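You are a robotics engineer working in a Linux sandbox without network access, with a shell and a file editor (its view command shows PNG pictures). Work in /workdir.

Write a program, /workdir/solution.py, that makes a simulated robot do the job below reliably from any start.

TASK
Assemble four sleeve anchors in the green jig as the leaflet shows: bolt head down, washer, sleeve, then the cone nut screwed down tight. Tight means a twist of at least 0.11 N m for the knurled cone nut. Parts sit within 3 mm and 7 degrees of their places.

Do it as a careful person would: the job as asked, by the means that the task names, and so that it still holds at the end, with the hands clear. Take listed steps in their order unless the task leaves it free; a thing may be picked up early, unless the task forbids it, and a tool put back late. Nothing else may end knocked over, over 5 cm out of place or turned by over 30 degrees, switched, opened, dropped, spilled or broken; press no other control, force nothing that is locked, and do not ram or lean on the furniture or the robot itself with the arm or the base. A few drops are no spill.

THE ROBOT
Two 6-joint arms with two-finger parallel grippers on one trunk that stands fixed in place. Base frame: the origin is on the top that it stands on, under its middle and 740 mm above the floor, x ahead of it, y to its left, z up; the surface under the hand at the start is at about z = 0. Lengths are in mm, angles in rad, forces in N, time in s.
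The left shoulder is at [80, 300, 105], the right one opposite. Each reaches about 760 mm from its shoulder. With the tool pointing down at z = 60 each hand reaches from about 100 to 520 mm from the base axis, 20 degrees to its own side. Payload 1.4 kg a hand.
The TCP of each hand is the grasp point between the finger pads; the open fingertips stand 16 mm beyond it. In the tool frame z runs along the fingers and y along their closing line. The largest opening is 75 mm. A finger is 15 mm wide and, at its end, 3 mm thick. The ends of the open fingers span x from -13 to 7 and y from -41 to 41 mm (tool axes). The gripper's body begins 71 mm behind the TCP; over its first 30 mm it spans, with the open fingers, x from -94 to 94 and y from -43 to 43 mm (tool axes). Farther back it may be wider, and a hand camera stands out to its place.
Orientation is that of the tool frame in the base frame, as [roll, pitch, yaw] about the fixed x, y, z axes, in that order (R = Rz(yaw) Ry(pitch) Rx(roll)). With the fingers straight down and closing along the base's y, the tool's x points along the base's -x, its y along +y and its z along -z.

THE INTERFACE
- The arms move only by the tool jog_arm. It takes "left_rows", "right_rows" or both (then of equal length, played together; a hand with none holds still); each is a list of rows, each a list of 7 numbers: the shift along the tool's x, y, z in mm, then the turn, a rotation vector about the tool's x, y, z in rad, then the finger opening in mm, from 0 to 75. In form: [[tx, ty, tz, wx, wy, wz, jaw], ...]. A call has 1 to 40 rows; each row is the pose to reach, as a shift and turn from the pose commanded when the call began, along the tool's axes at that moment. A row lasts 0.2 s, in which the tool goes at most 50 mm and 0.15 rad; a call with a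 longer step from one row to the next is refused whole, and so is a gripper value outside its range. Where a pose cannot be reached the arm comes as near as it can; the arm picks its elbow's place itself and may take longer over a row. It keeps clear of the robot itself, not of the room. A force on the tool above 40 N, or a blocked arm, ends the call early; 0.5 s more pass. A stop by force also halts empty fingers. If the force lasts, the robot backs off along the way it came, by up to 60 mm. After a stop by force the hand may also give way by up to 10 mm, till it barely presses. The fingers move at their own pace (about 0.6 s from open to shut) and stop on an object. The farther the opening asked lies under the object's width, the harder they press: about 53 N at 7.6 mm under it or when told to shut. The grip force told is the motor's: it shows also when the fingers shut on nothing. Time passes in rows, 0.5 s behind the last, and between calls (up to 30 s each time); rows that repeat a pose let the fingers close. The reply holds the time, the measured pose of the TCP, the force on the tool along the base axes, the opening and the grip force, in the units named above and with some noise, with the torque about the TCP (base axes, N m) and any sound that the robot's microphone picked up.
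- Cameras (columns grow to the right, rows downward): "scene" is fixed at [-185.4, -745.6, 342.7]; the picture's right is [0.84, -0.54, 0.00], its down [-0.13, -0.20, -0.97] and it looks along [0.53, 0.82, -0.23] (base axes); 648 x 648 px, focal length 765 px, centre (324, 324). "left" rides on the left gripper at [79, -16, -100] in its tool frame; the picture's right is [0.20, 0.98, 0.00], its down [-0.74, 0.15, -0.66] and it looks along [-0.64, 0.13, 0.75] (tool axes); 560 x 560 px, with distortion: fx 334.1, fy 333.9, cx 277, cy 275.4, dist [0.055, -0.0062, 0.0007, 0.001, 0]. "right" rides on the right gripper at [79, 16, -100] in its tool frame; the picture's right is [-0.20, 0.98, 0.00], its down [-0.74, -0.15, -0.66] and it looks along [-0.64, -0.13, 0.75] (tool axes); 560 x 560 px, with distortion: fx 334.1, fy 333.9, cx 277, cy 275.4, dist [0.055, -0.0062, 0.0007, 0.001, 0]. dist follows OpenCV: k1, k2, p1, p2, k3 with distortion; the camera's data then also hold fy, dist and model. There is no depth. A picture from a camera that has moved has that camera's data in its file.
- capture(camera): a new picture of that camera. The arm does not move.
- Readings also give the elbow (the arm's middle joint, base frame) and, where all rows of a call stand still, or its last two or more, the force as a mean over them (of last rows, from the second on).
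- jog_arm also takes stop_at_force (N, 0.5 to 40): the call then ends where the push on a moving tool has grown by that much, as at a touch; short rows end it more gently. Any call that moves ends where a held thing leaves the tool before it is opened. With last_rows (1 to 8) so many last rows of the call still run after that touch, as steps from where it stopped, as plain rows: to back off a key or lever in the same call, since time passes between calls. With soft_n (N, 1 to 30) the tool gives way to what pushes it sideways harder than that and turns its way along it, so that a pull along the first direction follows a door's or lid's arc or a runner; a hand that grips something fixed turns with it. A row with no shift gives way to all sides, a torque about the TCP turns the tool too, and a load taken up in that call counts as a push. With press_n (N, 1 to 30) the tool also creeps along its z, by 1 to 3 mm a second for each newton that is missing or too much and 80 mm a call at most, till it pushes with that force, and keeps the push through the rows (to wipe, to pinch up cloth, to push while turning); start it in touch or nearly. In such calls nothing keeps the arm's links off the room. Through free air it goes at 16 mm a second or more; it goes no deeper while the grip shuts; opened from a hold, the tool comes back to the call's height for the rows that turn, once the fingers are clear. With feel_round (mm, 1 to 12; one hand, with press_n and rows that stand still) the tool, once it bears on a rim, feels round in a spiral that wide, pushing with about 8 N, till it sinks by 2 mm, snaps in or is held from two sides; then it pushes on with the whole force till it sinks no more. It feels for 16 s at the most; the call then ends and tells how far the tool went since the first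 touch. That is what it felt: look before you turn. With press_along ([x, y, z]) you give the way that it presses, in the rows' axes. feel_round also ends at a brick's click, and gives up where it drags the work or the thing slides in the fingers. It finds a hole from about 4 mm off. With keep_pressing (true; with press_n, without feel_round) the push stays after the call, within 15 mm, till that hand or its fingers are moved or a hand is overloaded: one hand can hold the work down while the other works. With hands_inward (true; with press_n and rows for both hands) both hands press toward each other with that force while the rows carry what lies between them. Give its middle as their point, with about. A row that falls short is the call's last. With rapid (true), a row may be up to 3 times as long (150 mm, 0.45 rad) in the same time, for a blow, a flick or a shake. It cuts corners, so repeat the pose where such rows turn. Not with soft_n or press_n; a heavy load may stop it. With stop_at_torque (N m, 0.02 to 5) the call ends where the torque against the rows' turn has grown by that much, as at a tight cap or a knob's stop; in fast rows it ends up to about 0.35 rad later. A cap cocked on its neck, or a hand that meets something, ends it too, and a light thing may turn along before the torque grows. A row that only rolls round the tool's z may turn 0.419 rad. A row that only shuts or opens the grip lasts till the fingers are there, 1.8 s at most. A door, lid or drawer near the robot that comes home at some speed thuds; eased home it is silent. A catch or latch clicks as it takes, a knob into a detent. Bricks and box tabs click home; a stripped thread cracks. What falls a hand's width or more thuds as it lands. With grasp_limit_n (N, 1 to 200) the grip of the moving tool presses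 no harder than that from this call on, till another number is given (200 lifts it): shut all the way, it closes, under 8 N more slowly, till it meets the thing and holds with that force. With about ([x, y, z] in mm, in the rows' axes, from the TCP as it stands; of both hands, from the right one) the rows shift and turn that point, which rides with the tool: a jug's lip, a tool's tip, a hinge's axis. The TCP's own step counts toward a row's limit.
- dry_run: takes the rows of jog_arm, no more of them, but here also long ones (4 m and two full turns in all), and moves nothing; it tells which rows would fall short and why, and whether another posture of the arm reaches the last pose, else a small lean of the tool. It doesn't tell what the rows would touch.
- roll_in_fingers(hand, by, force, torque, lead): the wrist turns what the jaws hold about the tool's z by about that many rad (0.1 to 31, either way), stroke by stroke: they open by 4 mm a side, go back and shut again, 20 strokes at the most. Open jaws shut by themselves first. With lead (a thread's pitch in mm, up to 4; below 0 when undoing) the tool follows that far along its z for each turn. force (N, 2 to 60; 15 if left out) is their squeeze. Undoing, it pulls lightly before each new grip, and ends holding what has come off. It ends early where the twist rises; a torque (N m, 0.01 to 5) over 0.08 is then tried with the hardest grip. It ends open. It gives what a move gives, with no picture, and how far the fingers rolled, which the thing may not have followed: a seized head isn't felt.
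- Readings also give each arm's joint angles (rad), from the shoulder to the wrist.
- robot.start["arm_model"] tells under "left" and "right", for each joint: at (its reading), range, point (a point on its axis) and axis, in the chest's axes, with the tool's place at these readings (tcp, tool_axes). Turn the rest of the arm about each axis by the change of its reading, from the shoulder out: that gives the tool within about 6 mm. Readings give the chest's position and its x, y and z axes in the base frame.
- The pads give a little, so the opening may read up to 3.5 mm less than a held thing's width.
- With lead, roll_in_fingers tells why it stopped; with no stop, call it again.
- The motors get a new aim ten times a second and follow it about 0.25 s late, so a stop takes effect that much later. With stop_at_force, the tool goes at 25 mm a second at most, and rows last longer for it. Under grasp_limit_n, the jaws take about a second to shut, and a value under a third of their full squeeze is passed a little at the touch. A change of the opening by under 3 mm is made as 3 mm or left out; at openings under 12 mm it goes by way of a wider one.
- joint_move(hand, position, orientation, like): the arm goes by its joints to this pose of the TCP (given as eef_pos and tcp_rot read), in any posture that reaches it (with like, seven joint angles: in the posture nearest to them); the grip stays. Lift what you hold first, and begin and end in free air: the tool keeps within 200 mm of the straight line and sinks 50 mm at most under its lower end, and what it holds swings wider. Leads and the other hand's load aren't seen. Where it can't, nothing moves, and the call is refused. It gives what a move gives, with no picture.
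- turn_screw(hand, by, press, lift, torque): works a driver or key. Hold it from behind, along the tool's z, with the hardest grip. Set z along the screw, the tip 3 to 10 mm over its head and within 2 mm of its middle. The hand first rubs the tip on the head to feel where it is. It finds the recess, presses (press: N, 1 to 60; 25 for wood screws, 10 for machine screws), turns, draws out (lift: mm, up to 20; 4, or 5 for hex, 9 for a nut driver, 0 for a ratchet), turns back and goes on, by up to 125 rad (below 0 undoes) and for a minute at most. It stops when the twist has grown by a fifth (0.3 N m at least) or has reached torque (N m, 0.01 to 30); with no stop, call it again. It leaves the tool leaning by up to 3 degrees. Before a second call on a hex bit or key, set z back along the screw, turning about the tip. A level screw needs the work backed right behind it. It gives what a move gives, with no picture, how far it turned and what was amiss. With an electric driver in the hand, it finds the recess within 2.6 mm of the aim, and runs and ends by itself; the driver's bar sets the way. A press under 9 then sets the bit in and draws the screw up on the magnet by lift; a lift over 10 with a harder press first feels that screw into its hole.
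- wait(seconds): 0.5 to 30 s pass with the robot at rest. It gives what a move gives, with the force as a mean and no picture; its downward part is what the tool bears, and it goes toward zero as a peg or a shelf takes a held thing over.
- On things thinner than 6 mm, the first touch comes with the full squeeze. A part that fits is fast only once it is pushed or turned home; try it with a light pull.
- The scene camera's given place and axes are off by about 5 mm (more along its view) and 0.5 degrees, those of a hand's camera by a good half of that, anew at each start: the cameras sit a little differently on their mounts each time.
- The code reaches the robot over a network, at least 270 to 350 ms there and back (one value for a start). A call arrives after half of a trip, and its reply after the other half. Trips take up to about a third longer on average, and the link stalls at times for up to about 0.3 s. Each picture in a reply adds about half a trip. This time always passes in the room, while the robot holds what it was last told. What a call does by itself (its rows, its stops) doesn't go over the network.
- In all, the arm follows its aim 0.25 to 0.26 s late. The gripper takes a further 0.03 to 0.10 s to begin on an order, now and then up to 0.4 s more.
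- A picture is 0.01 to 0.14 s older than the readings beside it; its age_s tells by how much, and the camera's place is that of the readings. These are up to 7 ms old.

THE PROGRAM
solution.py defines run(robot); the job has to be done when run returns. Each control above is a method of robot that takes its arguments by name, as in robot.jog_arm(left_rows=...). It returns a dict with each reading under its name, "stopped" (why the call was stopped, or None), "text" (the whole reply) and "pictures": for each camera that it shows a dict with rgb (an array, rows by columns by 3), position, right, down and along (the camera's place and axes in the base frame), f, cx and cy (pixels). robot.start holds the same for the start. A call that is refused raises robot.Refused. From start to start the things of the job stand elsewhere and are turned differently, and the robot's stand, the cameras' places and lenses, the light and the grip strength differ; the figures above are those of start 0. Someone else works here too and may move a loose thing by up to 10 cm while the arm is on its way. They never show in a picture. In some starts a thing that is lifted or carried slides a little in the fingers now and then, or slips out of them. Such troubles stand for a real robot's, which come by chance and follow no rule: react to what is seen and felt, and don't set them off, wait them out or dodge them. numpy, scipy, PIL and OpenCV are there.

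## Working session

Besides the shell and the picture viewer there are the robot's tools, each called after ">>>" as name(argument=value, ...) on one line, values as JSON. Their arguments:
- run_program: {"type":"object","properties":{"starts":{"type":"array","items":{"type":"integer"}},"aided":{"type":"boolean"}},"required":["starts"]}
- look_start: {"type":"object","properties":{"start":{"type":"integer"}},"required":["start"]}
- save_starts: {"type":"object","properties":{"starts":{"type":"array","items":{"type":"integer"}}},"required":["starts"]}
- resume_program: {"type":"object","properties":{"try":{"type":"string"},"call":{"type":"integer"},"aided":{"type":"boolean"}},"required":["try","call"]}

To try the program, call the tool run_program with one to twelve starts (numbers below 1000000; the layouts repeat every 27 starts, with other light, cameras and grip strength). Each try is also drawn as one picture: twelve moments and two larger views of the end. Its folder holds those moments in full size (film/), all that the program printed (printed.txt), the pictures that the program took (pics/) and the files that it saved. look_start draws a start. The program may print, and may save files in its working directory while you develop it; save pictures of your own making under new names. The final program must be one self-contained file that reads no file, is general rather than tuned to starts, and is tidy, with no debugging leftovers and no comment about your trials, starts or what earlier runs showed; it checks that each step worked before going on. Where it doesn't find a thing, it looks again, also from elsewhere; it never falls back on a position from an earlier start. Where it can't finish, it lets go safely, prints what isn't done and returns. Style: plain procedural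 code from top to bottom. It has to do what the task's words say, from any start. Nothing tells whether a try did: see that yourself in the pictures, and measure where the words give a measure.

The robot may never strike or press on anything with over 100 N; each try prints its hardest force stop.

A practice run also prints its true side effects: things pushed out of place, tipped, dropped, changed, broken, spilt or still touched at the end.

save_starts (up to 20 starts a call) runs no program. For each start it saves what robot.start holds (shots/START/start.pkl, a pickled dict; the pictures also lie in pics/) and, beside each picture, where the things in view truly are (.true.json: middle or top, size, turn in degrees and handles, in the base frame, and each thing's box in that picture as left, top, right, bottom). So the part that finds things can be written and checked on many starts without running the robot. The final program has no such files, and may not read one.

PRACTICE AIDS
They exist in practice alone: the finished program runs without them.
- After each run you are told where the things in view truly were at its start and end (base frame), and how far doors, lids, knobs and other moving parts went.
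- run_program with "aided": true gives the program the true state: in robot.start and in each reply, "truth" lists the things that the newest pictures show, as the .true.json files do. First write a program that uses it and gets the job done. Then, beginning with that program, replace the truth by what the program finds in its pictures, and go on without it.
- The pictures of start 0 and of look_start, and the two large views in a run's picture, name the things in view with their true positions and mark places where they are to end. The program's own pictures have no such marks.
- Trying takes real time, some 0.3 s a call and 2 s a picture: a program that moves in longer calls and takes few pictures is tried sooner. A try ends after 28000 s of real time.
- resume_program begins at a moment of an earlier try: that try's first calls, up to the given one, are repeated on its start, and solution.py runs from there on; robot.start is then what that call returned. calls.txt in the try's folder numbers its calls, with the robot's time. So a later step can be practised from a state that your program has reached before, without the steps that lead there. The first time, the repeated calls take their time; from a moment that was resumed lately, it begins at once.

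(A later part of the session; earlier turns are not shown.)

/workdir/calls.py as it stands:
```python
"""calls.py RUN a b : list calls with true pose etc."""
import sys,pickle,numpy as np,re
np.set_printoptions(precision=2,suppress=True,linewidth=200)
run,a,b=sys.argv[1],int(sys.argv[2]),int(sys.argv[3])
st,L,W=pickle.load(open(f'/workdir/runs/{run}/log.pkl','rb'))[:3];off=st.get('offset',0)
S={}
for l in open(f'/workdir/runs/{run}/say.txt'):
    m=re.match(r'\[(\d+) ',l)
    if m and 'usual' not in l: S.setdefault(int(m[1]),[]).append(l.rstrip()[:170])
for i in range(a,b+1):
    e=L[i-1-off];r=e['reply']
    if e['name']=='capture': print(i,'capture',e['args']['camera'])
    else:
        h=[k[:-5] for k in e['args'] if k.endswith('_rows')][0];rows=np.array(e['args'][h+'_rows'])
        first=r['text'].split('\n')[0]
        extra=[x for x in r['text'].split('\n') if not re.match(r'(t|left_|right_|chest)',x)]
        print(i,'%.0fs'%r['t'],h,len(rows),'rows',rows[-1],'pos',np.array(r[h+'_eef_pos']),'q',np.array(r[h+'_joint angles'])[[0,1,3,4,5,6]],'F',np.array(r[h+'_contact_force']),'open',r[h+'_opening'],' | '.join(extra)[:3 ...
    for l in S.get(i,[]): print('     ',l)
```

>>> run_program(starts=[17,20,21,24,25,26,2,3,11,22], aided=true)

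```text
start 17: the program ran to its end; ended at 1783 s after 723 calls; force stops 0; side effects: none; picture: runs/019_start17/film.png
truly, at the start (base frame, mm): anchor jig middle [214.0, 136.0, 14.0], turned -49.0 degrees; hex bolt middle [279.0, 466.0, 52.0], turned -93.0 degrees; broad washer middle [215.0, 469.0, 23.0], turned -93.0 degrees; anchor sleeve middle [271.0, -254.0, 29.0], turned 83.0 degrees; hex bolt middle [277.0, 409.0, 52.0], turned -93.0 degrees; broad washer middle [213.0, 412.0, 23.0], turned -93.0 degrees; anchor sleeve middle [316.0, -58.0, 41.0], turned -80.0 degrees; hex bolt middle [274.0, 352.0, 52.0], turned -93.0 degrees; broad washer middle [210.0, 355.0, 23.0], turned -93.0 degrees; hex bolt middle [272.0, 295.0, 52.0], turned -93.0 degrees; broad washer middle [208.0, 298.0, 23.0], turned -93.0 degrees; anchor sleeve middle [272.0, -84.0, 41.0], turned 76.0 degrees; knurled cone nut middle [181.0, -93.0, 9.0], turned -86.0 degrees; knurled cone nut middle [337.0, -207.0, 10.0], turned -133.0 degrees; knurled cone nut middle [340.0, -159.0, 10.0], turned -133.0 degrees; hex bolt board middle [244.0, 382.0, 14.0], turned -93.0 degrees
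truly, at the end (base frame, mm): anchor jig middle [214.0, 136.0, 14.0], turned -49.0 degrees; hex bolt middle [230.0, 117.0, 60.0], turned -114.0 degrees; broad washer middle [263.0, 79.0, 30.0], turned -90.0 degrees; anchor sleeve middle [230.0, 116.0, 61.0], turned 161.0 degrees; hex bolt middle [198.0, 155.0, 60.0], turned -54.0 degrees; broad washer middle [230.0, 117.0, 30.0], turned 141.0 degrees; anchor sleeve middle [165.0, 194.0, 61.0], turned -127.0 degrees; hex bolt middle [165.0, 193.0, 60.0], turned -53.0 degrees; broad washer middle [197.0, 155.0, 30.0], turned -115.0 degrees; anchor sleeve middle [262.0, 78.0, 61.0], turned -153.0 degrees; hex bolt middle [263.0, 79.0, 60.0], turned -174.0 degrees; broad washer middle [166.0, 193.0, 30.0], turned -97.0 degrees; anchor sleeve middle [197.0, 156.0, 61.0], turned 131.0 degrees; knurled cone nut middle [165.0, 193.0, 100.0], turned 129.0 degrees; knurled cone nut middle [263.0, 79.0, 100.0], turned -47.0 degrees; knurled cone nut middle [230.0, 117.0, 100.0], turned 154.0 degrees
trouble: the bolt has left the fingers
trouble: the washer has left the fingers
trouble: the washer has left the fingers
trouble: the sleeve has left the fingers
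trouble: the nut is not where it was
anchor 1 is done, tightened to 0.20 N m
anchor 2 is done, tightened to 0.20 N m
anchor 3 is done, tightened to 0.20 N m
anchor 4 is done, tightened to 0.20 N m
cpu 152 calls 721

start 20: the program ran to its end; ended at 1607 s after 661 calls; force stops 0; side effects: none; picture: runs/019_start20/film.png
truly, at the start (base frame, mm): anchor jig middle [268.0, 83.0, 14.0], turned -122.0 degrees; hex bolt middle [282.0, 410.0, 52.0], turned -104.0 degrees; broad washer middle [220.0, 426.0, 23.0], turned -104.0 degrees; anchor sleeve middle [361.0, -133.0, 9.0], turned -91.0 degrees; hex bolt middle [268.0, 355.0, 52.0], turned -104.0 degrees; broad washer middle [206.0, 370.0, 23.0], turned -104.0 degrees; anchor sleeve middle [304.0, -189.0, 41.0], turned 6.0 degrees; hex bolt middle [254.0, 299.0, 52.0], turned -104.0 degrees; broad washer middle [192.0, 315.0, 23.0], turned -104.0 degrees; anchor sleeve middle [291.0, -110.0, 41.0], turned -172.0 degrees; hex bolt middle [240.0, 244.0, 52.0], turned -104.0 degrees; broad washer middle [178.0, 260.0, 23.0], turned -104.0 degrees; anchor sleeve middle [301.0, -243.0, 41.0], turned -45.0 degrees; knurled cone nut middle [205.0, -118.0, 22.0], turned -179.0 degrees; knurled cone nut middle [320.0, -311.0, 9.0], turned 6.0 degrees; knurled cone nut middle [243.0, -100.0, 22.0], turned 32.0 degrees
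truly, at the end (base frame, mm): anchor jig middle [268.0, 83.0, 14.0], turned -122.0 degrees; hex bolt middle [308.0, 147.0, 60.0], turned -66.0 degrees; broad washer middle [307.0, 147.0, 30.0], turned -67.0 degrees; anchor sleeve middle [308.0, 147.0, 61.0], turned -42.0 degrees; hex bolt middle [281.0, 104.0, 60.0], turned 174.0 degrees; broad washer middle [281.0, 104.0, 30.0], turned -90.0 degrees; anchor sleeve middle [254.0, 62.0, 61.0], turned 71.0 degrees; hex bolt middle [255.0, 62.0, 60.0], turned 175.0 degrees; broad washer middle [255.0, 62.0, 30.0], turned -8.0 degrees; anchor sleeve middle [228.0, 20.0, 61.0], turned 60.0 degrees; broad washer middle [229.0, 19.0, 30.0], turned -66.0 degrees; anchor sleeve middle [282.0, 104.0, 61.0], turned 18.0 degrees; knurled cone nut middle [255.0, 62.0, 100.0], turned 72.0 degrees; knurled cone nut middle [308.0, 147.0, 100.0], turned -59.0 degrees; knurled cone nut middle [228.0, 19.0, 100.0], turned -133.0 degrees; knurled cone nut middle [281.0, 104.0, 100.0], turned -38.0 degrees
trouble: the bolt has left the fingers
trouble: the bolt does not reach the table
trouble: the washer has left the fingers
trouble: the nut is not where it was
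anchor 1 is done, tightened to 0.20 N m
anchor 2 is done, tightened to 0.20 N m
anchor 3 is done, tightened to 0.20 N m
anchor 4 is done, tightened to 0.20 N m
cpu 104 calls 659

start 21: the program ran to its end; ended at 1956 s after 791 calls; force stops 0; side effects: none; picture: runs/019_start21/film.png
truly, at the start (base frame, mm): anchor jig middle [255.0, 93.0, 14.0], turned 4.0 degrees; hex bolt middle [300.0, 483.0, 52.0], turned -96.0 degrees; broad washer middle [236.0, 489.0, 23.0], turned -96.0 degrees; anchor sleeve middle [358.0, -250.0, 9.0], turned 84.0 degrees; hex bolt middle [294.0, 426.0, 52.0], turned -96.0 degrees; broad washer middle [230.0, 433.0, 23.0], turned -96.0 degrees; anchor sleeve middle [254.0, -60.0, 41.0], turned -77.0 degrees; hex bolt middle [288.0, 369.0, 52.0], turned -96.0 degrees; broad washer middle [224.0, 376.0, 23.0], turned -96.0 degrees; anchor sleeve middle [331.0, -35.0, 29.0], turned 12.0 degrees; hex bolt middle [282.0, 313.0, 52.0], turned -96.0 degrees; broad washer middle [218.0, 319.0, 23.0], turned -96.0 degrees; anchor sleeve middle [364.0, -132.0, 9.0], turned 90.0 degrees; knurled cone nut middle [333.0, -183.0, 10.0], turned -60.0 degrees; knurled cone nut middle [178.0, -114.0, 9.0], turned 95.0 degrees; knurled cone nut middle [273.0, -260.0, 9.0], turned 1.0 degrees
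truly, at the end (base frame, mm): anchor jig middle [255.0, 93.0, 14.0], turned 3.0 degrees; hex bolt middle [330.0, 98.0, 60.0], turned -120.0 degrees; broad washer middle [280.0, 95.0, 30.0], turned 128.0 degrees; anchor sleeve middle [330.0, 97.0, 61.0], turned -82.0 degrees; hex bolt middle [280.0, 95.0, 60.0], turned -120.0 degrees; broad washer middle [331.0, 97.0, 30.0], turned 26.0 degrees; anchor sleeve middle [181.0, 88.0, 61.0], turned -133.0 degrees; hex bolt middle [230.0, 91.0, 60.0], turned -60.0 degrees; broad washer middle [230.0, 91.0, 30.0], turned -88.0 degrees; anchor sleeve middle [230.0, 92.0, 61.0], turned 55.0 degrees; hex bolt middle [180.0, 88.0, 60.0], turned 119.0 degrees; broad washer middle [180.0, 88.0, 30.0], turned -156.0 degrees; anchor sleeve middle [279.0, 94.0, 61.0], turned -125.0 degrees; knurled cone nut middle [330.0, 98.0, 100.0], turned 50.0 degrees; knurled cone nut middle [230.0, 91.0, 100.0], turned 113.0 degrees; knurled cone nut middle [280.0, 95.0, 100.0], turned 9.0 degrees
trouble: the washer has left the fingers
trouble: the washer has left the fingers
trouble: the washer has left the fingers
trouble: the nut has left the fingers
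trouble: the nut is not where it was
trouble: the nut has left the fingers
anchor 1 is done, tightened to 0.20 N m
anchor 2 is done, tightened to 0.20 N m
anchor 3 is done, tightened to 0.20 N m
anchor 4 is done, tightened to 0.20 N m
cpu 184 calls 786

start 24: the program ran to its end; ended at 1847 s after 758 calls; force stops 0; side effects: none; picture: runs/019_start24/film.png
truly, at the start (base frame, mm): anchor jig middle [220.0, 137.0, 14.0], turned 104.0 degrees; hex bolt middle [307.0, 471.0, 52.0], turned -95.0 degrees; anchor sleeve middle [274.0, -116.0, 41.0], turned -141.0 degrees; hex bolt middle [302.0, 414.0, 52.0], turned -95.0 degrees; broad washer middle [238.0, 420.0, 23.0], turned -95.0 degrees; anchor sleeve middle [329.0, -97.0, 29.0], turned -67.0 degrees; hex bolt middle [296.0, 358.0, 52.0], turned -95.0 degrees; broad washer middle [233.0, 364.0, 23.0], turned -95.0 degrees; anchor sleeve middle [363.0, -197.0, 9.0], turned 92.0 degrees; hex bolt middle [291.0, 301.0, 52.0], turned -95.0 degrees; broad washer middle [227.0, 307.0, 23.0], turned -95.0 degrees; anchor sleeve middle [280.0, -290.0, 9.0], turned -178.0 degrees; knurled cone nut middle [253.0, -53.0, 22.0], turned -30.0 degrees; knurled cone nut middle [338.0, -151.0, 9.0], turned 85.0 degrees; hex bolt board middle [267.0, 389.0, 14.0], turned -95.0 degrees; anchor leaflet middle [478.0, 196.0, 133.0], turned -86.0 degrees
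truly, at the end (base frame, mm): anchor jig middle [220.0, 137.0, 14.0], turned 104.0 degrees; hex bolt middle [238.0, 64.0, 60.0], turned 159.0 degrees; broad washer middle [237.0, 64.0, 30.0], turned -162.0 degrees; anchor sleeve middle [214.0, 161.0, 61.0], turned -14.0 degrees; hex bolt middle [226.0, 113.0, 60.0], turned -139.0 degrees; broad washer middle [226.0, 113.0, 30.0], turned 173.0 degrees; anchor sleeve middle [202.0, 209.0, 61.0], turned -47.0 degrees; hex bolt middle [214.0, 161.0, 60.0], turned -81.0 degrees; broad washer middle [214.0, 161.0, 30.0], turned 135.0 degrees; anchor sleeve middle [226.0, 112.0, 61.0], turned 66.0 degrees; hex bolt middle [202.0, 210.0, 60.0], turned -79.0 degrees; broad washer middle [202.0, 210.0, 30.0], turned -114.0 degrees; anchor sleeve middle [237.0, 64.0, 61.0], turned -60.0 degrees; knurled cone nut middle [202.0, 210.0, 100.0], turned 160.0 degrees; knurled cone nut middle [226.0, 113.0, 100.0], turned 124.0 degrees; knurled cone nut middle [238.0, 64.0, 100.0], turned -15.0 degrees
trouble: the washer has left the fingers
trouble: the washer has left the fingers
trouble: the nut has left the fingers
trouble: the nut is not where it was
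trouble: the nut has left the fingers
trouble: the nut is not where it was
anchor 1 is done, tightened to 0.20 N m
anchor 2 is done, tightened to 0.20 N m
anchor 3 is done, tightened to 0.20 N m
anchor 4 is done, tightened to 0.20 N m
cpu 177 calls 753

start 25: the program ran to its end; ended at 1389 s after 578 calls; force stops 0; side effects: none; picture: runs/019_start25/film.png
truly, at the start (base frame, mm): anchor jig middle [196.0, 105.0, 14.0], turned -9.0 degrees; hex bolt middle [290.0, 417.0, 52.0], turned -79.0 degrees; broad washer middle [228.0, 405.0, 23.0], turned -79.0 degrees; anchor sleeve middle [302.0, -332.0, 9.0], turned -176.0 degrees; hex bolt middle [301.0, 361.0, 52.0], turned -79.0 degrees; broad washer middle [238.0, 349.0, 23.0], turned -79.0 degrees; anchor sleeve middle [266.0, -175.0, 41.0], turned -128.0 degrees; hex bolt middle [312.0, 305.0, 52.0], turned -79.0 degrees; broad washer middle [249.0, 293.0, 23.0], turned -79.0 degrees; anchor sleeve middle [340.0, -202.0, 29.0], turned 123.0 degrees; hex bolt middle [322.0, 249.0, 52.0], turned -79.0 degrees; broad washer middle [259.0, 237.0, 23.0], turned -79.0 degrees; anchor sleeve middle [358.0, -138.0, 9.0], turned 96.0 degrees; knurled cone nut middle [227.0, -100.0, 22.0], turned -85.0 degrees; knurled cone nut middle [263.0, -98.0, 22.0], turned -68.0 degrees; knurled cone nut middle [333.0, -82.0, 10.0], turned 56.0 degrees
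truly, at the end (base frame, mm): anchor jig middle [196.0, 105.0, 14.0], turned -9.0 degrees; hex bolt middle [270.0, 94.0, 60.0], turned -72.0 degrees; broad washer middle [270.0, 93.0, 30.0], turned -75.0 degrees; anchor sleeve middle [221.0, 101.0, 61.0], turned -69.0 degrees; hex bolt middle [221.0, 101.0, 60.0], turned -133.0 degrees; broad washer middle [220.0, 101.0, 30.0], turned -152.0 degrees; anchor sleeve middle [122.0, 117.0, 61.0], turned 178.0 degrees; hex bolt middle [171.0, 109.0, 60.0], turned -11.0 degrees; broad washer middle [172.0, 109.0, 30.0], turned -157.0 degrees; anchor sleeve middle [172.0, 109.0, 61.0], turned 115.0 degrees; hex bolt middle [122.0, 117.0, 60.0], turned -72.0 degrees; broad washer middle [122.0, 117.0, 30.0], turned -164.0 degrees; anchor sleeve middle [270.0, 93.0, 61.0], turned -122.0 degrees; knurled cone nut middle [122.0, 117.0, 100.0], turned 53.0 degrees; knurled cone nut middle [171.0, 109.0, 100.0], turned -140.0 degrees; knurled cone nut middle [270.0, 94.0, 100.0], turned -28.0 degrees
anchor 1 is done, tightened to 0.20 N m
anchor 2 is done, tightened to 0.20 N m
anchor 3 is done, tightened to 0.20 N m
anchor 4 is done, tightened to 0.20 N m
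cpu 73 calls 578

start 26: the program ran to its end; ended at 1710 s after 708 calls; force stops 0; side effects: none; picture: runs/019_start26/film.png
truly, at the start (base frame, mm): anchor jig middle [267.0, 126.0, 14.0], turned -107.0 degrees; hex bolt middle [275.0, 481.0, 52.0], turned -87.0 degrees; broad washer middle [211.0, 478.0, 23.0], turned -87.0 degrees; anchor sleeve middle [266.0, -72.0, 41.0], turned -29.0 degrees; hex bolt middle [278.0, 424.0, 52.0], turned -87.0 degrees; broad washer middle [214.0, 421.0, 23.0], turned -87.0 degrees; anchor sleeve middle [191.0, -103.0, 29.0], turned -129.0 degrees; hex bolt middle [281.0, 367.0, 52.0], turned -87.0 degrees; broad washer middle [217.0, 364.0, 23.0], turned -87.0 degrees; anchor sleeve middle [277.0, -111.0, 41.0], turned -40.0 degrees; hex bolt middle [284.0, 310.0, 52.0], turned -87.0 degrees; broad washer middle [220.0, 307.0, 23.0], turned -87.0 degrees; anchor sleeve middle [258.0, -212.0, 41.0], turned -84.0 degrees; knurled cone nut middle [337.0, -181.0, 9.0], turned 88.0 degrees; knurled cone nut middle [259.0, -161.0, 22.0], turned 92.0 degrees; knurled cone nut middle [247.0, -259.0, 9.0], turned -179.0 degrees
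truly, at the end (base frame, mm): anchor jig middle [267.0, 126.0, 14.0], turned -107.0 degrees; hex bolt middle [289.0, 198.0, 60.0], turned -51.0 degrees; broad washer middle [290.0, 197.0, 30.0], turned -140.0 degrees; anchor sleeve middle [244.0, 54.0, 61.0], turned 2.0 degrees; hex bolt middle [274.0, 150.0, 60.0], turned -51.0 degrees; broad washer middle [274.0, 150.0, 30.0], turned -143.0 degrees; anchor sleeve middle [260.0, 103.0, 61.0], turned -124.0 degrees; hex bolt middle [260.0, 102.0, 60.0], turned -170.0 degrees; broad washer middle [260.0, 103.0, 30.0], turned -153.0 degrees; anchor sleeve middle [289.0, 197.0, 61.0], turned -102.0 degrees; hex bolt middle [245.0, 54.0, 60.0], turned -50.0 degrees; broad washer middle [244.0, 54.0, 30.0], turned 167.0 degrees; anchor sleeve middle [275.0, 151.0, 61.0], turned -52.0 degrees; knurled cone nut middle [289.0, 198.0, 100.0], turned -89.0 degrees; knurled cone nut middle [245.0, 54.0, 100.0], turned -42.0 degrees; knurled cone nut middle [274.0, 150.0, 100.0], turned -130.0 degrees
trouble: the washer does not show in its place
trouble: the washer does not show well in the fingers
trouble: the washer has left the fingers
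trouble: the sleeve has left the fingers
trouble: the nut has left the fingers
anchor 1 is done, tightened to 0.20 N m
anchor 2 is done, tightened to 0.20 N m
anchor 3 is done, tightened to 0.20 N m
anchor 4 is done, tightened to 0.20 N m
cpu 111 calls 703

start 2: the program ran to its end; ended at 1743 s after 724 calls; force stops 0; side effects: none; picture: runs/019_start2/film.png
truly, at the start (base frame, mm): anchor jig middle [210.0, 82.0, 14.0], turned 28.0 degrees; hex bolt middle [252.0, 433.0, 52.0], turned -94.0 degrees; anchor sleeve middle [234.0, -109.0, 41.0], turned -80.0 degrees; hex bolt middle [248.0, 376.0, 52.0], turned -94.0 degrees; broad washer middle [184.0, 381.0, 23.0], turned -94.0 degrees; anchor sleeve middle [194.0, -206.0, 41.0], turned -169.0 degrees; hex bolt middle [244.0, 320.0, 52.0], turned -94.0 degrees; broad washer middle [180.0, 324.0, 23.0], turned -94.0 degrees; anchor sleeve middle [261.0, -334.0, 9.0], turned 0.0 degrees; hex bolt middle [239.0, 263.0, 52.0], turned -94.0 degrees; broad washer middle [176.0, 267.0, 23.0], turned -94.0 degrees; anchor sleeve middle [314.0, -158.0, 9.0], turned -90.0 degrees; knurled cone nut middle [194.0, -168.0, 22.0], turned -122.0 degrees; knurled cone nut middle [129.0, -160.0, 9.0], turned -84.0 degrees; knurled cone nut middle [290.0, -226.0, 10.0], turned -58.0 degrees; knurled cone nut middle [197.0, -270.0, 22.0], turned -177.0 degrees
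truly, at the end (base frame, mm): anchor jig middle [210.0, 82.0, 14.0], turned 28.0 degrees; hex bolt middle [276.0, 117.0, 60.0], turned -96.0 degrees; broad washer middle [276.0, 117.0, 30.0], turned -145.0 degrees; anchor sleeve middle [143.0, 47.0, 61.0], turned -162.0 degrees; hex bolt middle [232.0, 94.0, 60.0], turned -36.0 degrees; broad washer middle [232.0, 94.0, 30.0], turned -132.0 degrees; anchor sleeve middle [188.0, 70.0, 61.0], turned 167.0 degrees; hex bolt middle [188.0, 70.0, 60.0], turned -36.0 degrees; broad washer middle [187.0, 70.0, 30.0], turned -122.0 degrees; anchor sleeve middle [276.0, 117.0, 61.0], turned -148.0 degrees; hex bolt middle [144.0, 47.0, 60.0], turned 144.0 degrees; broad washer middle [143.0, 47.0, 30.0], turned 146.0 degrees; anchor sleeve middle [232.0, 94.0, 61.0], turned -174.0 degrees; knurled cone nut middle [144.0, 47.0, 100.0], turned 129.0 degrees; knurled cone nut middle [232.0, 94.0, 100.0], turned 146.0 degrees; knurled cone nut middle [188.0, 70.0, 100.0], turned -27.0 degrees
trouble: the washer has left the fingers
trouble: the washer has left the fingers
trouble: the nut has left the fingers
trouble: the nut has left the fingers
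anchor 1 is done, tightened to 0.20 N m
anchor 2 is done, tightened to 0.20 N m
anchor 3 is done, tightened to 0.20 N m
anchor 4 is done, tightened to 0.20 N m
cpu 161 calls 719

start 3: the program ran to its end; ended at 3945 s after 1412 calls; force stops 0; side effects: none; picture: runs/019_start3/film.png
truly, at the start (base frame, mm): anchor jig middle [176.0, -1.0, 14.0], turned -172.0 degrees; hex bolt middle [233.0, 406.0, 52.0], turned -75.0 degrees; anchor sleeve middle [275.0, -338.0, 9.0], turned -176.0 degrees; hex bolt middle [248.0, 351.0, 52.0], turned -75.0 degrees; broad washer middle [186.0, 334.0, 23.0], turned -75.0 degrees; anchor sleeve middle [281.0, -246.0, 29.0], turned -20.0 degrees; hex bolt middle [263.0, 295.0, 52.0], turned -75.0 degrees; broad washer middle [201.0, 279.0, 23.0], turned -75.0 degrees; anchor sleeve middle [284.0, -177.0, 29.0], turned 95.0 degrees; hex bolt middle [278.0, 240.0, 52.0], turned -75.0 degrees; broad washer middle [216.0, 224.0, 23.0], turned -75.0 degrees; anchor sleeve middle [114.0, -123.0, 9.0], turned 90.0 degrees; knurled cone nut middle [198.0, -247.0, 22.0], turned -15.0 degrees; knurled cone nut middle [212.0, -319.0, 9.0], turned -5.0 degrees; hex bolt board middle [225.0, 315.0, 14.0], turned -75.0 degrees; sleeve board middle [210.0, -180.0, 15.0], turned -90.0 degrees
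truly, at the end (base frame, mm): anchor jig middle [176.0, -1.0, 14.0], turned -172.0 degrees; hex bolt middle [201.0, 3.0, 60.0], turned 4.0 degrees; broad washer middle [200.0, 3.0, 30.0], turned 39.0 degrees; anchor sleeve middle [201.0, 3.0, 61.0], turned 129.0 degrees; hex bolt middle [151.0, -5.0, 60.0], turned 4.0 degrees; broad washer middle [151.0, -4.0, 30.0], turned 45.0 degrees; anchor sleeve middle [102.0, -11.0, 61.0], turned 125.0 degrees; broad washer middle [102.0, -12.0, 30.0], turned -94.0 degrees; anchor sleeve middle [250.0, 11.0, 61.0], turned 19.0 degrees; broad washer middle [250.0, 10.0, 30.0], turned 131.0 degrees; anchor sleeve middle [151.0, -5.0, 61.0], turned 172.0 degrees; knurled cone nut middle [102.0, -12.0, 100.0], turned -37.0 degrees; knurled cone nut middle [250.0, 10.0, 100.0], turned 150.0 degrees; knurled cone nut middle [151.0, -5.0, 100.0], turned -51.0 degrees; knurled cone nut middle [201.0, 3.0, 100.0], turned 88.0 degrees; hex bolt board middle [225.0, 315.0, 14.0], turned -75.0 degrees
trouble: the bolt has left the fingers
trouble: the washer has left the fingers
trouble: no washer can be taken
trouble: no washer can be taken
trouble: no washer can be taken
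trouble: the washer has left the fingers
trouble: the sleeve has left the fingers
trouble: the sleeve has left the fingers
trouble: the sleeve has left the fingers
trouble: no sleeve can be taken
trouble: no sleeve can be taken
trouble: no sleeve can be taken
trouble: the sleeve has left the fingers
trouble: the sleeve has left the fingers
trouble: the sleeve has left the fingers
trouble: the nut points the other way
trouble: no nut can be taken
trouble: the nut has left the fingers
anchor 1 is done, tightened to 0.20 N m
anchor 2 is done, tightened to 0.20 N m
anchor 3 is done, tightened to 0.20 N m
anchor 4 is done, tightened to 0.20 N m
cpu 768 calls 1407

start 11: the program ran to its end; ended at 1690 s after 735 calls; force stops 0; side effects: none; picture: runs/019_start11/film.png
truly, at the start (base frame, mm): anchor jig middle [192.0, 191.0, 14.0], turned 109.0 degrees; hex bolt middle [284.0, 533.0, 52.0], turned -86.0 degrees; broad washer middle [221.0, 528.0, 23.0], turned -86.0 degrees; anchor sleeve middle [292.0, 6.0, 41.0], turned -90.0 degrees; hex bolt middle [289.0, 476.0, 52.0], turned -86.0 degrees; broad washer middle [225.0, 471.0, 23.0], turned -86.0 degrees; anchor sleeve middle [248.0, -158.0, 41.0], turned 153.0 degrees; hex bolt middle [293.0, 419.0, 52.0], turned -86.0 degrees; broad washer middle [229.0, 415.0, 23.0], turned -86.0 degrees; anchor sleeve middle [255.0, -104.0, 41.0], turned 44.0 degrees; hex bolt middle [297.0, 362.0, 52.0], turned -86.0 degrees; broad washer middle [233.0, 358.0, 23.0], turned -86.0 degrees; anchor sleeve middle [287.0, -231.0, 9.0], turned 178.0 degrees; knurled cone nut middle [212.0, 8.0, 22.0], turned -63.0 degrees; knurled cone nut middle [339.0, -56.0, 10.0], turned -32.0 degrees; knurled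 cone nut middle [337.0, -146.0, 9.0], turned -95.0 degrees
truly, at the end (base frame, mm): anchor jig middle [192.0, 191.0, 14.0], turned 109.0 degrees; hex bolt middle [216.0, 120.0, 60.0], turned -16.0 degrees; broad washer middle [215.0, 120.0, 30.0], turned -176.0 degrees; anchor sleeve middle [169.0, 262.0, 61.0], turned -89.0 degrees; hex bolt middle [200.0, 167.0, 60.0], turned -74.0 degrees; broad washer middle [200.0, 167.0, 30.0], turned 146.0 degrees; anchor sleeve middle [185.0, 214.0, 61.0], turned -162.0 degrees; hex bolt middle [184.0, 215.0, 60.0], turned -76.0 degrees; broad washer middle [184.0, 215.0, 30.0], turned -81.0 degrees; anchor sleeve middle [199.0, 167.0, 61.0], turned 171.0 degrees; hex bolt middle [168.0, 262.0, 60.0], turned -76.0 degrees; broad washer middle [168.0, 263.0, 30.0], turned -54.0 degrees; anchor sleeve middle [215.0, 120.0, 61.0], turned -158.0 degrees; knurled cone nut middle [168.0, 262.0, 100.0], turned -163.0 degrees; knurled cone nut middle [184.0, 215.0, 100.0], turned 140.0 degrees; knurled cone nut middle [216.0, 120.0, 100.0], turned -44.0 degrees
trouble: the washer has left the fingers
trouble: the sleeve has left the fingers
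trouble: the sleeve has left the fingers
anchor 1 is done, tightened to 0.20 N m
anchor 2 is done, tightened to 0.20 N m
anchor 3 is done, tightened to 0.20 N m
anchor 4 is done, tightened to 0.20 N m
cpu 116 calls 732

start 22: the program ran to its end; ended at 2665 s after 862 calls; force stops 0; side effects: none; picture: runs/019_start22/film.png
truly, at the start (base frame, mm): anchor jig middle [260.0, 146.0, 14.0], turned 49.0 degrees; hex bolt middle [277.0, 482.0, 52.0], turned -72.0 degrees; broad washer middle [216.0, 463.0, 23.0], turned -72.0 degrees; anchor sleeve middle [244.0, -257.0, 29.0], turned -17.0 degrees; hex bolt middle [295.0, 428.0, 52.0], turned -72.0 degrees; broad washer middle [234.0, 409.0, 23.0], turned -72.0 degrees; anchor sleeve middle [247.0, -135.0, 41.0], turned -120.0 degrees; hex bolt middle [312.0, 374.0, 52.0], turned -72.0 degrees; broad washer middle [251.0, 354.0, 23.0], turned -72.0 degrees; anchor sleeve middle [366.0, -142.0, 9.0], turned -92.0 degrees; hex bolt middle [329.0, 319.0, 52.0], turned -72.0 degrees; broad washer middle [268.0, 300.0, 23.0], turned -72.0 degrees; anchor sleeve middle [263.0, -192.0, 41.0], turned 115.0 degrees; knurled cone nut middle [213.0, -89.0, 22.0], turned -128.0 degrees; knurled cone nut middle [177.0, -37.0, 9.0], turned 86.0 degrees; knurled cone nut middle [291.0, -125.0, 22.0], turned 78.0 degrees
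truly, at the end (base frame, mm): anchor jig middle [260.0, 146.0, 14.0], turned 49.0 degrees; hex bolt middle [309.0, 203.0, 60.0], turned -74.0 degrees; broad washer middle [310.0, 203.0, 30.0], turned -4.0 degrees; anchor sleeve middle [310.0, 202.0, 61.0], turned 12.0 degrees; hex bolt middle [276.0, 165.0, 60.0], turned -15.0 degrees; broad washer middle [276.0, 165.0, 30.0], turned -94.0 degrees; anchor sleeve middle [243.0, 128.0, 61.0], turned -111.0 degrees; hex bolt middle [244.0, 127.0, 60.0], turned -74.0 degrees; broad washer middle [244.0, 127.0, 30.0], turned 119.0 degrees; anchor sleeve middle [366.0, -142.0, 9.0], turned -92.0 degrees; hex bolt middle [211.0, 89.0, 60.0], turned -132.0 degrees; broad washer middle [211.0, 90.0, 30.0], turned 163.0 degrees; anchor sleeve middle [276.0, 164.0, 61.0], turned 165.0 degrees; knurled cone nut middle [244.0, 127.0, 100.0], turned 128.0 degrees; knurled cone nut middle [309.0, 203.0, 100.0], turned 136.0 degrees; knurled cone nut middle [276.0, 165.0, 100.0], turned -81.0 degrees
trouble: the washer has left the fingers
trouble: no bolt can be taken
trouble: no bolt can be taken
trouble: no bolt can be taken
trouble: no bolt can be taken
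trouble: no bolt can be taken
trouble: no bolt can be taken
trouble: no bolt can be taken
trouble: no bolt can be taken
trouble: the jig does not show where it was
trouble: the washer does not show in its place
anchor 1 is not done: it has no bolt, washer, sleeve, nut
anchor 2 is done, tightened to 0.20 N m
anchor 3 is done, tightened to 0.20 N m
anchor 4 is done, tightened to 0.20 N m
cpu 760 calls 859
```

```bash
cd /workdir && grep -n "TROUBLE\|INJECT\|stray\|doubt\|TAKE\|PUT\|SEAT\|sits\|survey" runs/019_start22/say.txt | cut -c1-200 | head -90
```

```text
13:[28 74s] stray sleeve 0.81 4.0 1.0 [ 253. -191.   41.]
14:[28 74s] stray sleeve 0.77 4.0 1.0 [ 237. -134.   41.]
15:[28 74s] stray sleeve 0.67 2.9 1.0 [ 233. -255.   29.]
16:[28 74s] stray nut 0.75 3.4 1.0 [204. -87.  22.]
17:[28 74s] stray nut 0.79 1.7 -0.0 [168. -35.   9.]
18:[28 74s] stray nut 0.73 4.0 -0.0 [327. -78.   9.]
19:[28 74s] stray nut 0.8 4.1 1.0 [ 281. -124.   22.]
20:[33 119s] doubt bolt 0.62 2.6 1.0 [321. 321.  54.]
21:[38 135s] doubt sleeve 0.6 3.8 0.0 [ 355. -141.    9.]
22:[38 135s] survey 13 [ 251.18  147.17    0.85  265.49  392.64   -1.27  249.66 -128.13   -1.58] [('bolt', 271.0, 483.0, 52.0), ('bolt', 304.0, 374.0, 52.0), ('bolt', 287.0, 429.0, 52.0), ('washer', 2
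23:[38 135s] TAKE left bolt [321. 321.  54.] pitch 0 rating 1.98 
29:[46 154s] SEAT left bolt 0 1.82
37:[59 174s] sits bolt [-0.21  0.2   0.06] 0.8 0.59 1.09
38:[59 174s] TAKE left bolt [304. 374.  52.] pitch 0 rating 1.98 
43:[65 186s] SEAT left bolt 1 1.84
50:[77 203s] sits bolt [ 0.08 -0.08  0.43] 0.5 0.57 1.09
51:[77 203s] TAKE left bolt [288. 429.  52.] pitch 0 rating 1.98 
57:[84 218s] SEAT left bolt 2 1.85
64:[96 236s] sits bolt [-0.27  0.03  0.1 ] 0.2 0.66 1.04
65:[96 236s] TAKE left bolt [271. 483.  52.] pitch 0 rating 1.98 
70:[102 247s] SEAT left bolt 3 1.83
78:[115 266s] sits bolt [-0.2   0.25  0.06] 0.2 0.64 1.09
79:[115 266s] TAKE left washer [261. 301.  24.] pitch 0 rating 1.67 
85:[124 282s] SEAT left washer 0 1.8
91:[129 292s] INJECT washer 4 7
92:[130 298s] TROUBLE the washer has left the fingers 
105:[136 310s] sits bolt [-0.07 -0.22  0.08] 0.3 0.67 1.71
107:[136 310s] sits bolt [ 0.24 -0.13 -0.03] 0.5 0.62 2.1
109:[136 310s] sits bolt [-0.35 -0.01 -0.05] 0.2 0.74 1.99
111:[136 310s] sits bolt [-0.13 -0.14  0.25] 0.6 0.23 1.77
256:[165 432s] doubt washer 0.36 3.1 0.53 [ 360. -126.   11.]
401:[199 568s] doubt washer 0.38 2.7 0.03 [ 192. -477.   15.]
522:[223 682s] doubt washer 0.43 2.6 0.04 [  85. -535.   12.]
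535:[227 703s] doubt washer 0.39 3.3 0.33 [  44. -561.   15.]
548:[231 727s] doubt washer 0.33 3.2 0.41 [  42. -663.   16.]
561:[235 760s] doubt washer 0.41 3.3 0.05 [  36. -649.   17.]
586:[237 776s] TROUBLE no bolt can be taken 
601:[242 787s] TROUBLE no bolt can be taken 
616:[247 796s] TROUBLE no bolt can be taken 
703:[266 852s] doubt bolt 0.37 2.0 1.0 [ 198. -539.   42.]
704:[270 865s] doubt washer 0.46 2.7 0.01 [ 196. -542.   18.]
705:[274 878s] doubt washer 0.45 2.7 0.07 [ 202. -590.   17.]
718:[278 907s] doubt washer 0.49 2.6 0.03 [ 199. -562.   13.]
719:[282 919s] doubt washer 0.32 3.2 0.56 [  51. -648.   15.]
732:[286 948s] doubt washer 0.42 3.6 0.57 [  44. -565.   13.]
733:[290 961s] doubt washer 0.42 3.5 0.24 [ 153. -452.   17.]
734:[294 975s] doubt washer 0.46 3.0 0.1 [  55. -564.   15.]
1047:[353 1230s] doubt washer 0.38 2.9 0.5 [405. 706.  15.]
1084:[357 1251s] TROUBLE no bolt can be taken 
1099:[362 1266s] TROUBLE no bolt can be taken 
1114:[367 1277s] TROUBLE no bolt can be taken 
1141:[376 1302s] doubt bolt 0.36 3.0 0.84 [287. 382.  60.]
1178:[384 1343s] doubt washer 0.28 3.1 0.74 [431. 693.   9.]
1191:[387 1357s] doubt washer 0.55 1.5 0.04 [578. 695.  16.]
1342:[453 1614s] TROUBLE no bolt can be taken 
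1358:[458 1624s] TROUBLE no bolt can be taken 
1374:[463 1636s] TAKE left washer [244. 356.  23.] pitch 0 rating 1.67 
1380:[473 1655s] SEAT left washer 1 1.83
1381:[475 1658s] TROUBLE the jig does not show where it was 
1394:[490 1692s] sits bolt [-0.37  0.09  0.41] 0.2 0.74 4.17
1396:[490 1692s] sits bolt [ 0.07 -0.06  0.49] 0.6 0.62 7.41
1398:[490 1692s] sits bolt [-0.64  0.05  0.21] 0.3 0.73 6.38
1399:[490 1692s] SEAT left washer 1 2.02
1406:[499 1714s] sits washer [ 0.48 -0.06  0.25] 0.3 0.58 0.76
1407:[499 1714s] TAKE left washer [227. 411.  23.] pitch 0 rating 1.67 
1413:[508 1732s] SEAT left washer 2 1.82
1420:[517 1747s] sits washer [ 0.54 -0.38  0.92] 0.1 0.68 0.78
1421:[517 1747s] TAKE left washer [210. 464.  24.] pitch 0 rating 1.72 
1427:[525 1761s] SEAT left washer 3 1.82
1434:[534 1778s] sits washer [0.39 0.05 0.39] 0.0 0.4 0.76
1435:[534 1778s] TROUBLE the washer does not show in its place 
1445:[540 1790s] sits washer [-0.14  0.47  0.22] 0.3 0.62 1.5
1447:[540 1790s] sits washer [ 0.69 -0.02  0.85] 0.3 0.64 1.43
1450:[540 1790s] TAKE left sleeve [ 237. -134.   41.] pitch -16 rating 1.79 
1457:[549 1810s] SEAT left sleeve 1 1.88
1465:[559 1827s] sits sleeve [0.1  0.74 0.05] 1.0 0.6 0.88
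1466:[559 1827s] TAKE right sleeve [ 253. -190.   41.] pitch -24 rating 1.58 
1472:[568 1849s] SEAT right sleeve 2 1.49
1481:[579 1869s] sits sleeve [ 0.12 -1.22  0.99] 0.5 0.76 0.7
1482:[579 1869s] TAKE right sleeve [ 233. -255.   29.] pitch 0 rating 1.98 relay
1488:[587 1885s] PUT right sleeve [290.  50.  29.] 0 1.98
1492:[594 1897s] TAKE left sleeve [290.  50.  29.] pitch 8 rating 1.88 
1500:[605 1922s] SEAT left sleeve 3 1.9
1507:[611 1932s] INJECT sleeve 5 8
1509:[615 1941s] sits sleeve [ 0.26 -0.18  0.68] 1.2 0.6 0.86
1510:[615 1941s] TAKE left nut [203. -88.  22.] pitch 0 rating 1.62 
1516:[623 1954s] SEAT left nut 1 1.85
1525:[634 1976s] sits nut [-0.48 -0.48  7.84] 0.2 0.77 1.04
1527:[636 1984s] sits nut [0.29 0.11 8.2 ] 0.4 0.73 1.05
1530:[642 2005s] sits nut [-0.12  0.31  6.98] 0.7 0.76 1.05
```

View /workdir/runs/019_start22/film.png

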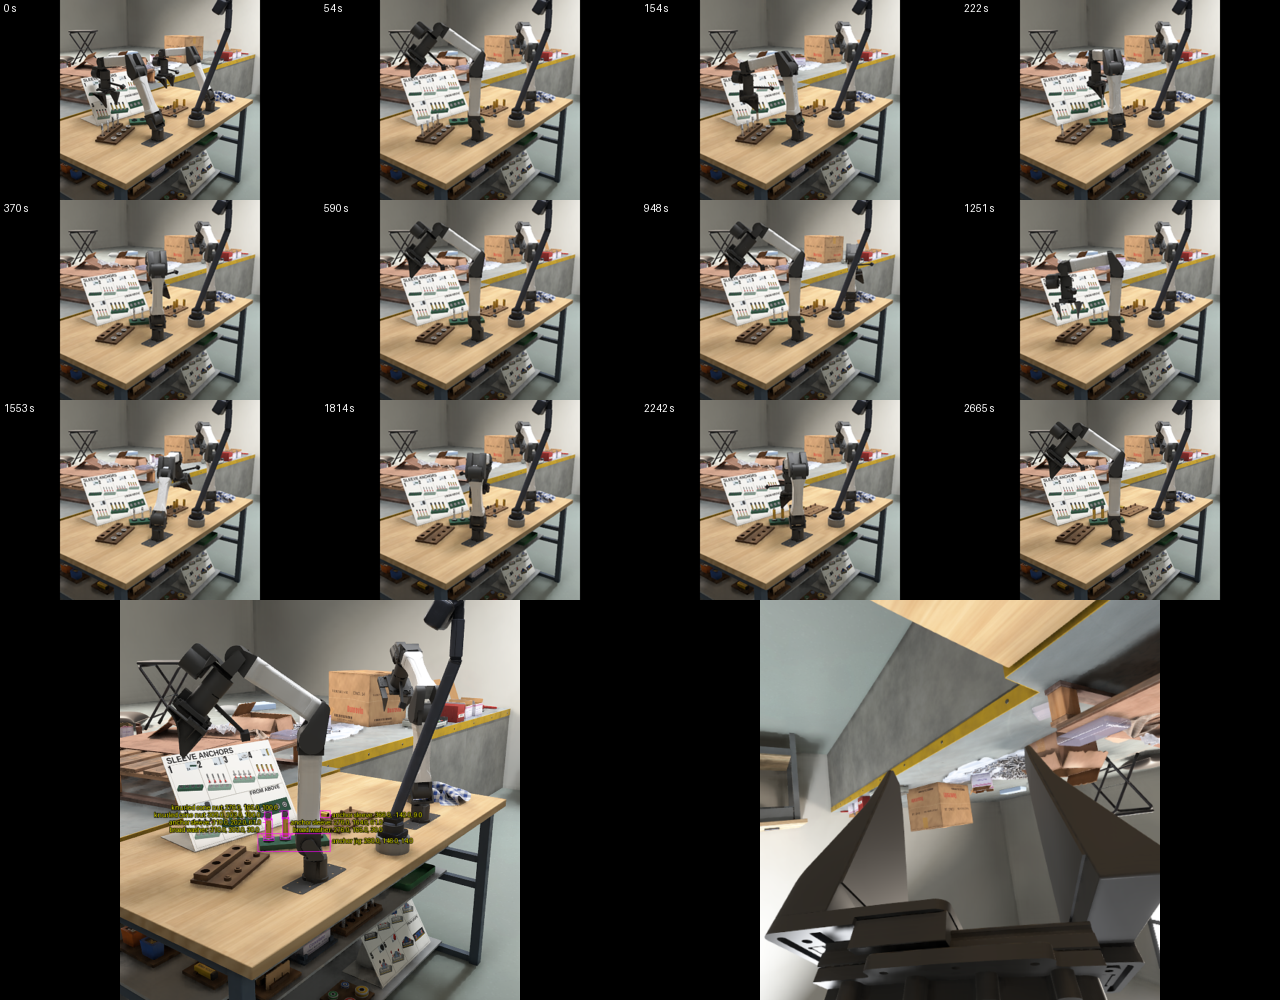

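```bash
cd /workdir && export OMP_NUM_THREADS=1; cat t44.py; sed -n 93,135p runs/019_start22/say.txt | cut -c1-160; python calls.py 019_start22 128 140
```

```text
exec(open('dev.py').read())
run=sys.argv[1];calls=[int(x) for x in sys.argv[2:]]
st,L,caps,W=load(run);ims=[]
for k in calls:
    c=[c for c in caps if c['call']>=k][0];v=restore(c);locate(v,False,False) if 0 else None
    try: locate(v,learn=False)
    except Exception as e: print(e)
    ims.append(label(overlay(v,1,(0,0,560,400)),c['call']))
tile(ims,3,'v/a.png')
[136 310s] stock nut None [204. -88.  22.] 0.0 0.0
[136 310s] stock nut None [169. -35.   9.] 0.72 1.09
[136 310s] stock nut None [327. -78.   9.] 0.0 0.0
[136 310s] stock nut None [ 282. -124.   22.] 0.0 0.0
[136 310s] stock sleeve None [ 253. -191.   41.] 0.0 0.0
[136 310s] stock sleeve None [ 238. -134.   41.] 0.0 0.0
[136 310s] stock sleeve None [ 234. -255.   29.] 0.0 0.0
[136 310s] stock sleeve None [ 356. -141.    9.] 0.0 0.0
[136 310s] stock washer None [210. 465.  24.] 0.0 0.0
[136 310s] stock washer None [227. 410.  23.] 0.0 0.0
[136 310s] stock washer None [244. 356.  23.] 0.0 0.0
[136 310s] stock bolt 3 [301. 204.  61.] 0.67 1.71
[136 310s] sits bolt [-0.07 -0.22  0.08] 0.3 0.67 1.71
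[136 310s] stock bolt 1 [235. 129.  61.] 0.62 2.1
[136 310s] sits bolt [ 0.24 -0.13 -0.03] 0.5 0.62 2.1
[136 310s] stock bolt 2 [268. 166.  61.] 0.74 1.99
[136 310s] sits bolt [-0.35 -0.01 -0.05] 0.2 0.74 1.99
[136 310s] stock bolt 0 [203.  91.  61.] 0.22 1.77
[136 310s] sits bolt [-0.13 -0.14  0.25] 0.6 0.23 1.77
[136 310s] usual bolt 0.23 1.8 0
[136 310s] usual bolt 0.0 0.0 None
[136 310s] usual bolt 0.0 0.0 None
[136 310s] usual bolt 0.0 0.0 None
[136 310s] usual bolt 0.0 0.0 None
[136 310s] usual washer 0.33 1.2 3
[136 310s] usual washer 0.29 1.5 2
[136 310s] usual washer 0.13 1.5 1
[136 310s] usual washer 0.0 0.0 None
[136 310s] usual washer 0.0 0.0 None
[136 310s] usual washer 0.0 0.0 None
[136 310s] usual washer 0.0 0.0 None
[138 320s] usual bolt 0.24 1.8 0
[138 320s] usual bolt 0.0 0.0 None
[138 320s] usual bolt 0.0 0.0 None
[138 320s] usual bolt 0.0 0.0 None
[138 320s] usual bolt 0.0 0.0 None
[138 320s] usual washer 0.33 1.2 3
[138 320s] usual washer 0.29 1.5 2
[138 320s] usual washer 0.15 1.5 1
[138 320s] usual washer 0.0 0.0 None
[138 320s] usual washer 0.0 0.0 None
[138 320s] usual washer 0.0 0.0 None
[138 320s] usual washer 0.0 0.0 None
128 292s left 4 rows [-0.21  0.23 10.06 -0.    0.    0.    0.  ] pos [204.   87.9 109.3] q [ 1.04  0.1   1.78  1.27  1.56 -0.46] F [-0.6  0.1  0.2] open 27.8 left joints allow a turn about the tool's z of: [1.571, -2.618]
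129 capture left
      [129 292s] grip [-0.15 -0.1   0.05] [ 0.02 -0.4   0.  ] 0.69 open 27.8
      [129 292s] inside [ 0.25 -0.28  0.44] [-0.6  0.1  0.2]
      [129 292s] INJECT washer 4 7
130 298s left 7 rows [-0.69  0.53 52.5  -0.    0.01 -0.   45.  ] pos [203.   88.2  54.8] q [ 1.05  0.15  1.96  1.07  1.56 -0.46] F [-0.3  0.2  1. ] open 10.6 left joints allow a turn about the tool's z of: [1.571, -2.618]
      [130 298s] TROUBLE the washer has left the fingers
131 300s left 1 rows [-0.  0.  0. -0. -0. -0. 28.] pos [203.   88.2  54.8] q [ 1.05  0.15  1.96  1.07  1.56 -0.46] F [-0.2  0.4  0.5] open 27.8 left joints allow a turn about the tool's z of: [1.571, -2.618]
132 302s left 9 rows [  1.99  -0.53 -87.01  -0.     0.    -0.    28.  ] pos [204.6  88.4 141.2] q [ 1.04  0.11  1.65  1.41  1.56 -0.46] F [-1.2  0.1 -1.1] open 27.8 left joints allow a turn about the tool's z of: [1.571, -2.618]
133 305s left 10 rows [-15.08  -0.08  -7.7   -0.05  -0.03  -0.99  75.  ] pos [205.   73.  150.6] q [0.96 0.14 1.57 1.43 1.61 0.43] F [-0.4  1.1 -1.4] open 74.9 left joints allow a turn about the tool's z of: [2.618, -1.571]
134 capture left
135 310s left 12 rows [-6.16 58.4   1.11  0.29  0.2  -1.06 75.  ] pos [239.7 121.9 150.7] q [ 0.45 -0.02  1.81  1.37  1.28  0.99] F [0.5 0.2 0.6] open 74.9 left joints allow a turn about the tool's z of: [3.316, -1.047]
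136 capture left
      [136 310s] stock nut None [204. -88.  22.] 0.0 0.0
      [136 310s] stock nut None [169. -35.   9.] 0.72 1.09
      [136 310s] stock nut None [327. -78.   9.] 0.0 0.0
      [136 310s] stock nut None [ 282. -124.   22.] 0.0 0.0
      [136 310s] stock sleeve None [ 253. -191.   41.] 0.0 0.0
      [136 310s] stock sleeve None [ 238. -134.   41.] 0.0 0.0
      [136 310s] stock sleeve None [ 234. -255.   29.] 0.0 0.0
      [136 310s] stock sleeve None [ 356. -141.    9.] 0.0 0.0
      [136 310s] stock washer None [210. 465.  24.] 0.0 0.0
      [136 310s] stock washer None [227. 410.  23.] 0.0 0.0
      [136 310s] stock washer None [244. 356.  23.] 0.0 0.0
      [136 310s] stock bolt 3 [301. 204.  61.] 0.67 1.71
      [136 310s] sits bolt [-0.07 -0.22  0.08] 0.3 0.67 1.71
      [136 310s] stock bolt 1 [235. 129.  61.] 0.62 2.1
      [136 310s] sits bolt [ 0.24 -0.13 -0.03] 0.5 0.62 2.1
      [136 310s] stock bolt 2 [268. 166.  61.] 0.74 1.99
      [136 310s] sits bolt [-0.35 -0.01 -0.05] 0.2 0.74 1.99
      [136 310s] stock bolt 0 [203.  91.  61.] 0.22 1.77
      [136 310s] sits bolt [-0.13 -0.14  0.25] 0.6 0.23 1.77
137 320s left 12 rows [-50.73 -68.27   1.31  -0.18  -0.2    1.17  75.  ] pos [318.2  88.  147.4] q [0.65 0.32 1.35 1.37 1.51 0.05] F [-1.3  1.  -0.5] open 74.9 left joints allow a turn about the tool's z of: [2.094, -2.094]
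138 capture left
139 326s left 9 rows [200.78 -77.01 -28.35  -0.07   0.05  -0.08  75.  ] pos [109.2 141.  160.3] q [ 1.15 -0.29  1.92  1.47  1.6   0.62] F [ 0.6 -0.6  1.4] open 74.9 left joints allow a turn about the tool's z of: [2.618, -1.222]
140 capture left
```

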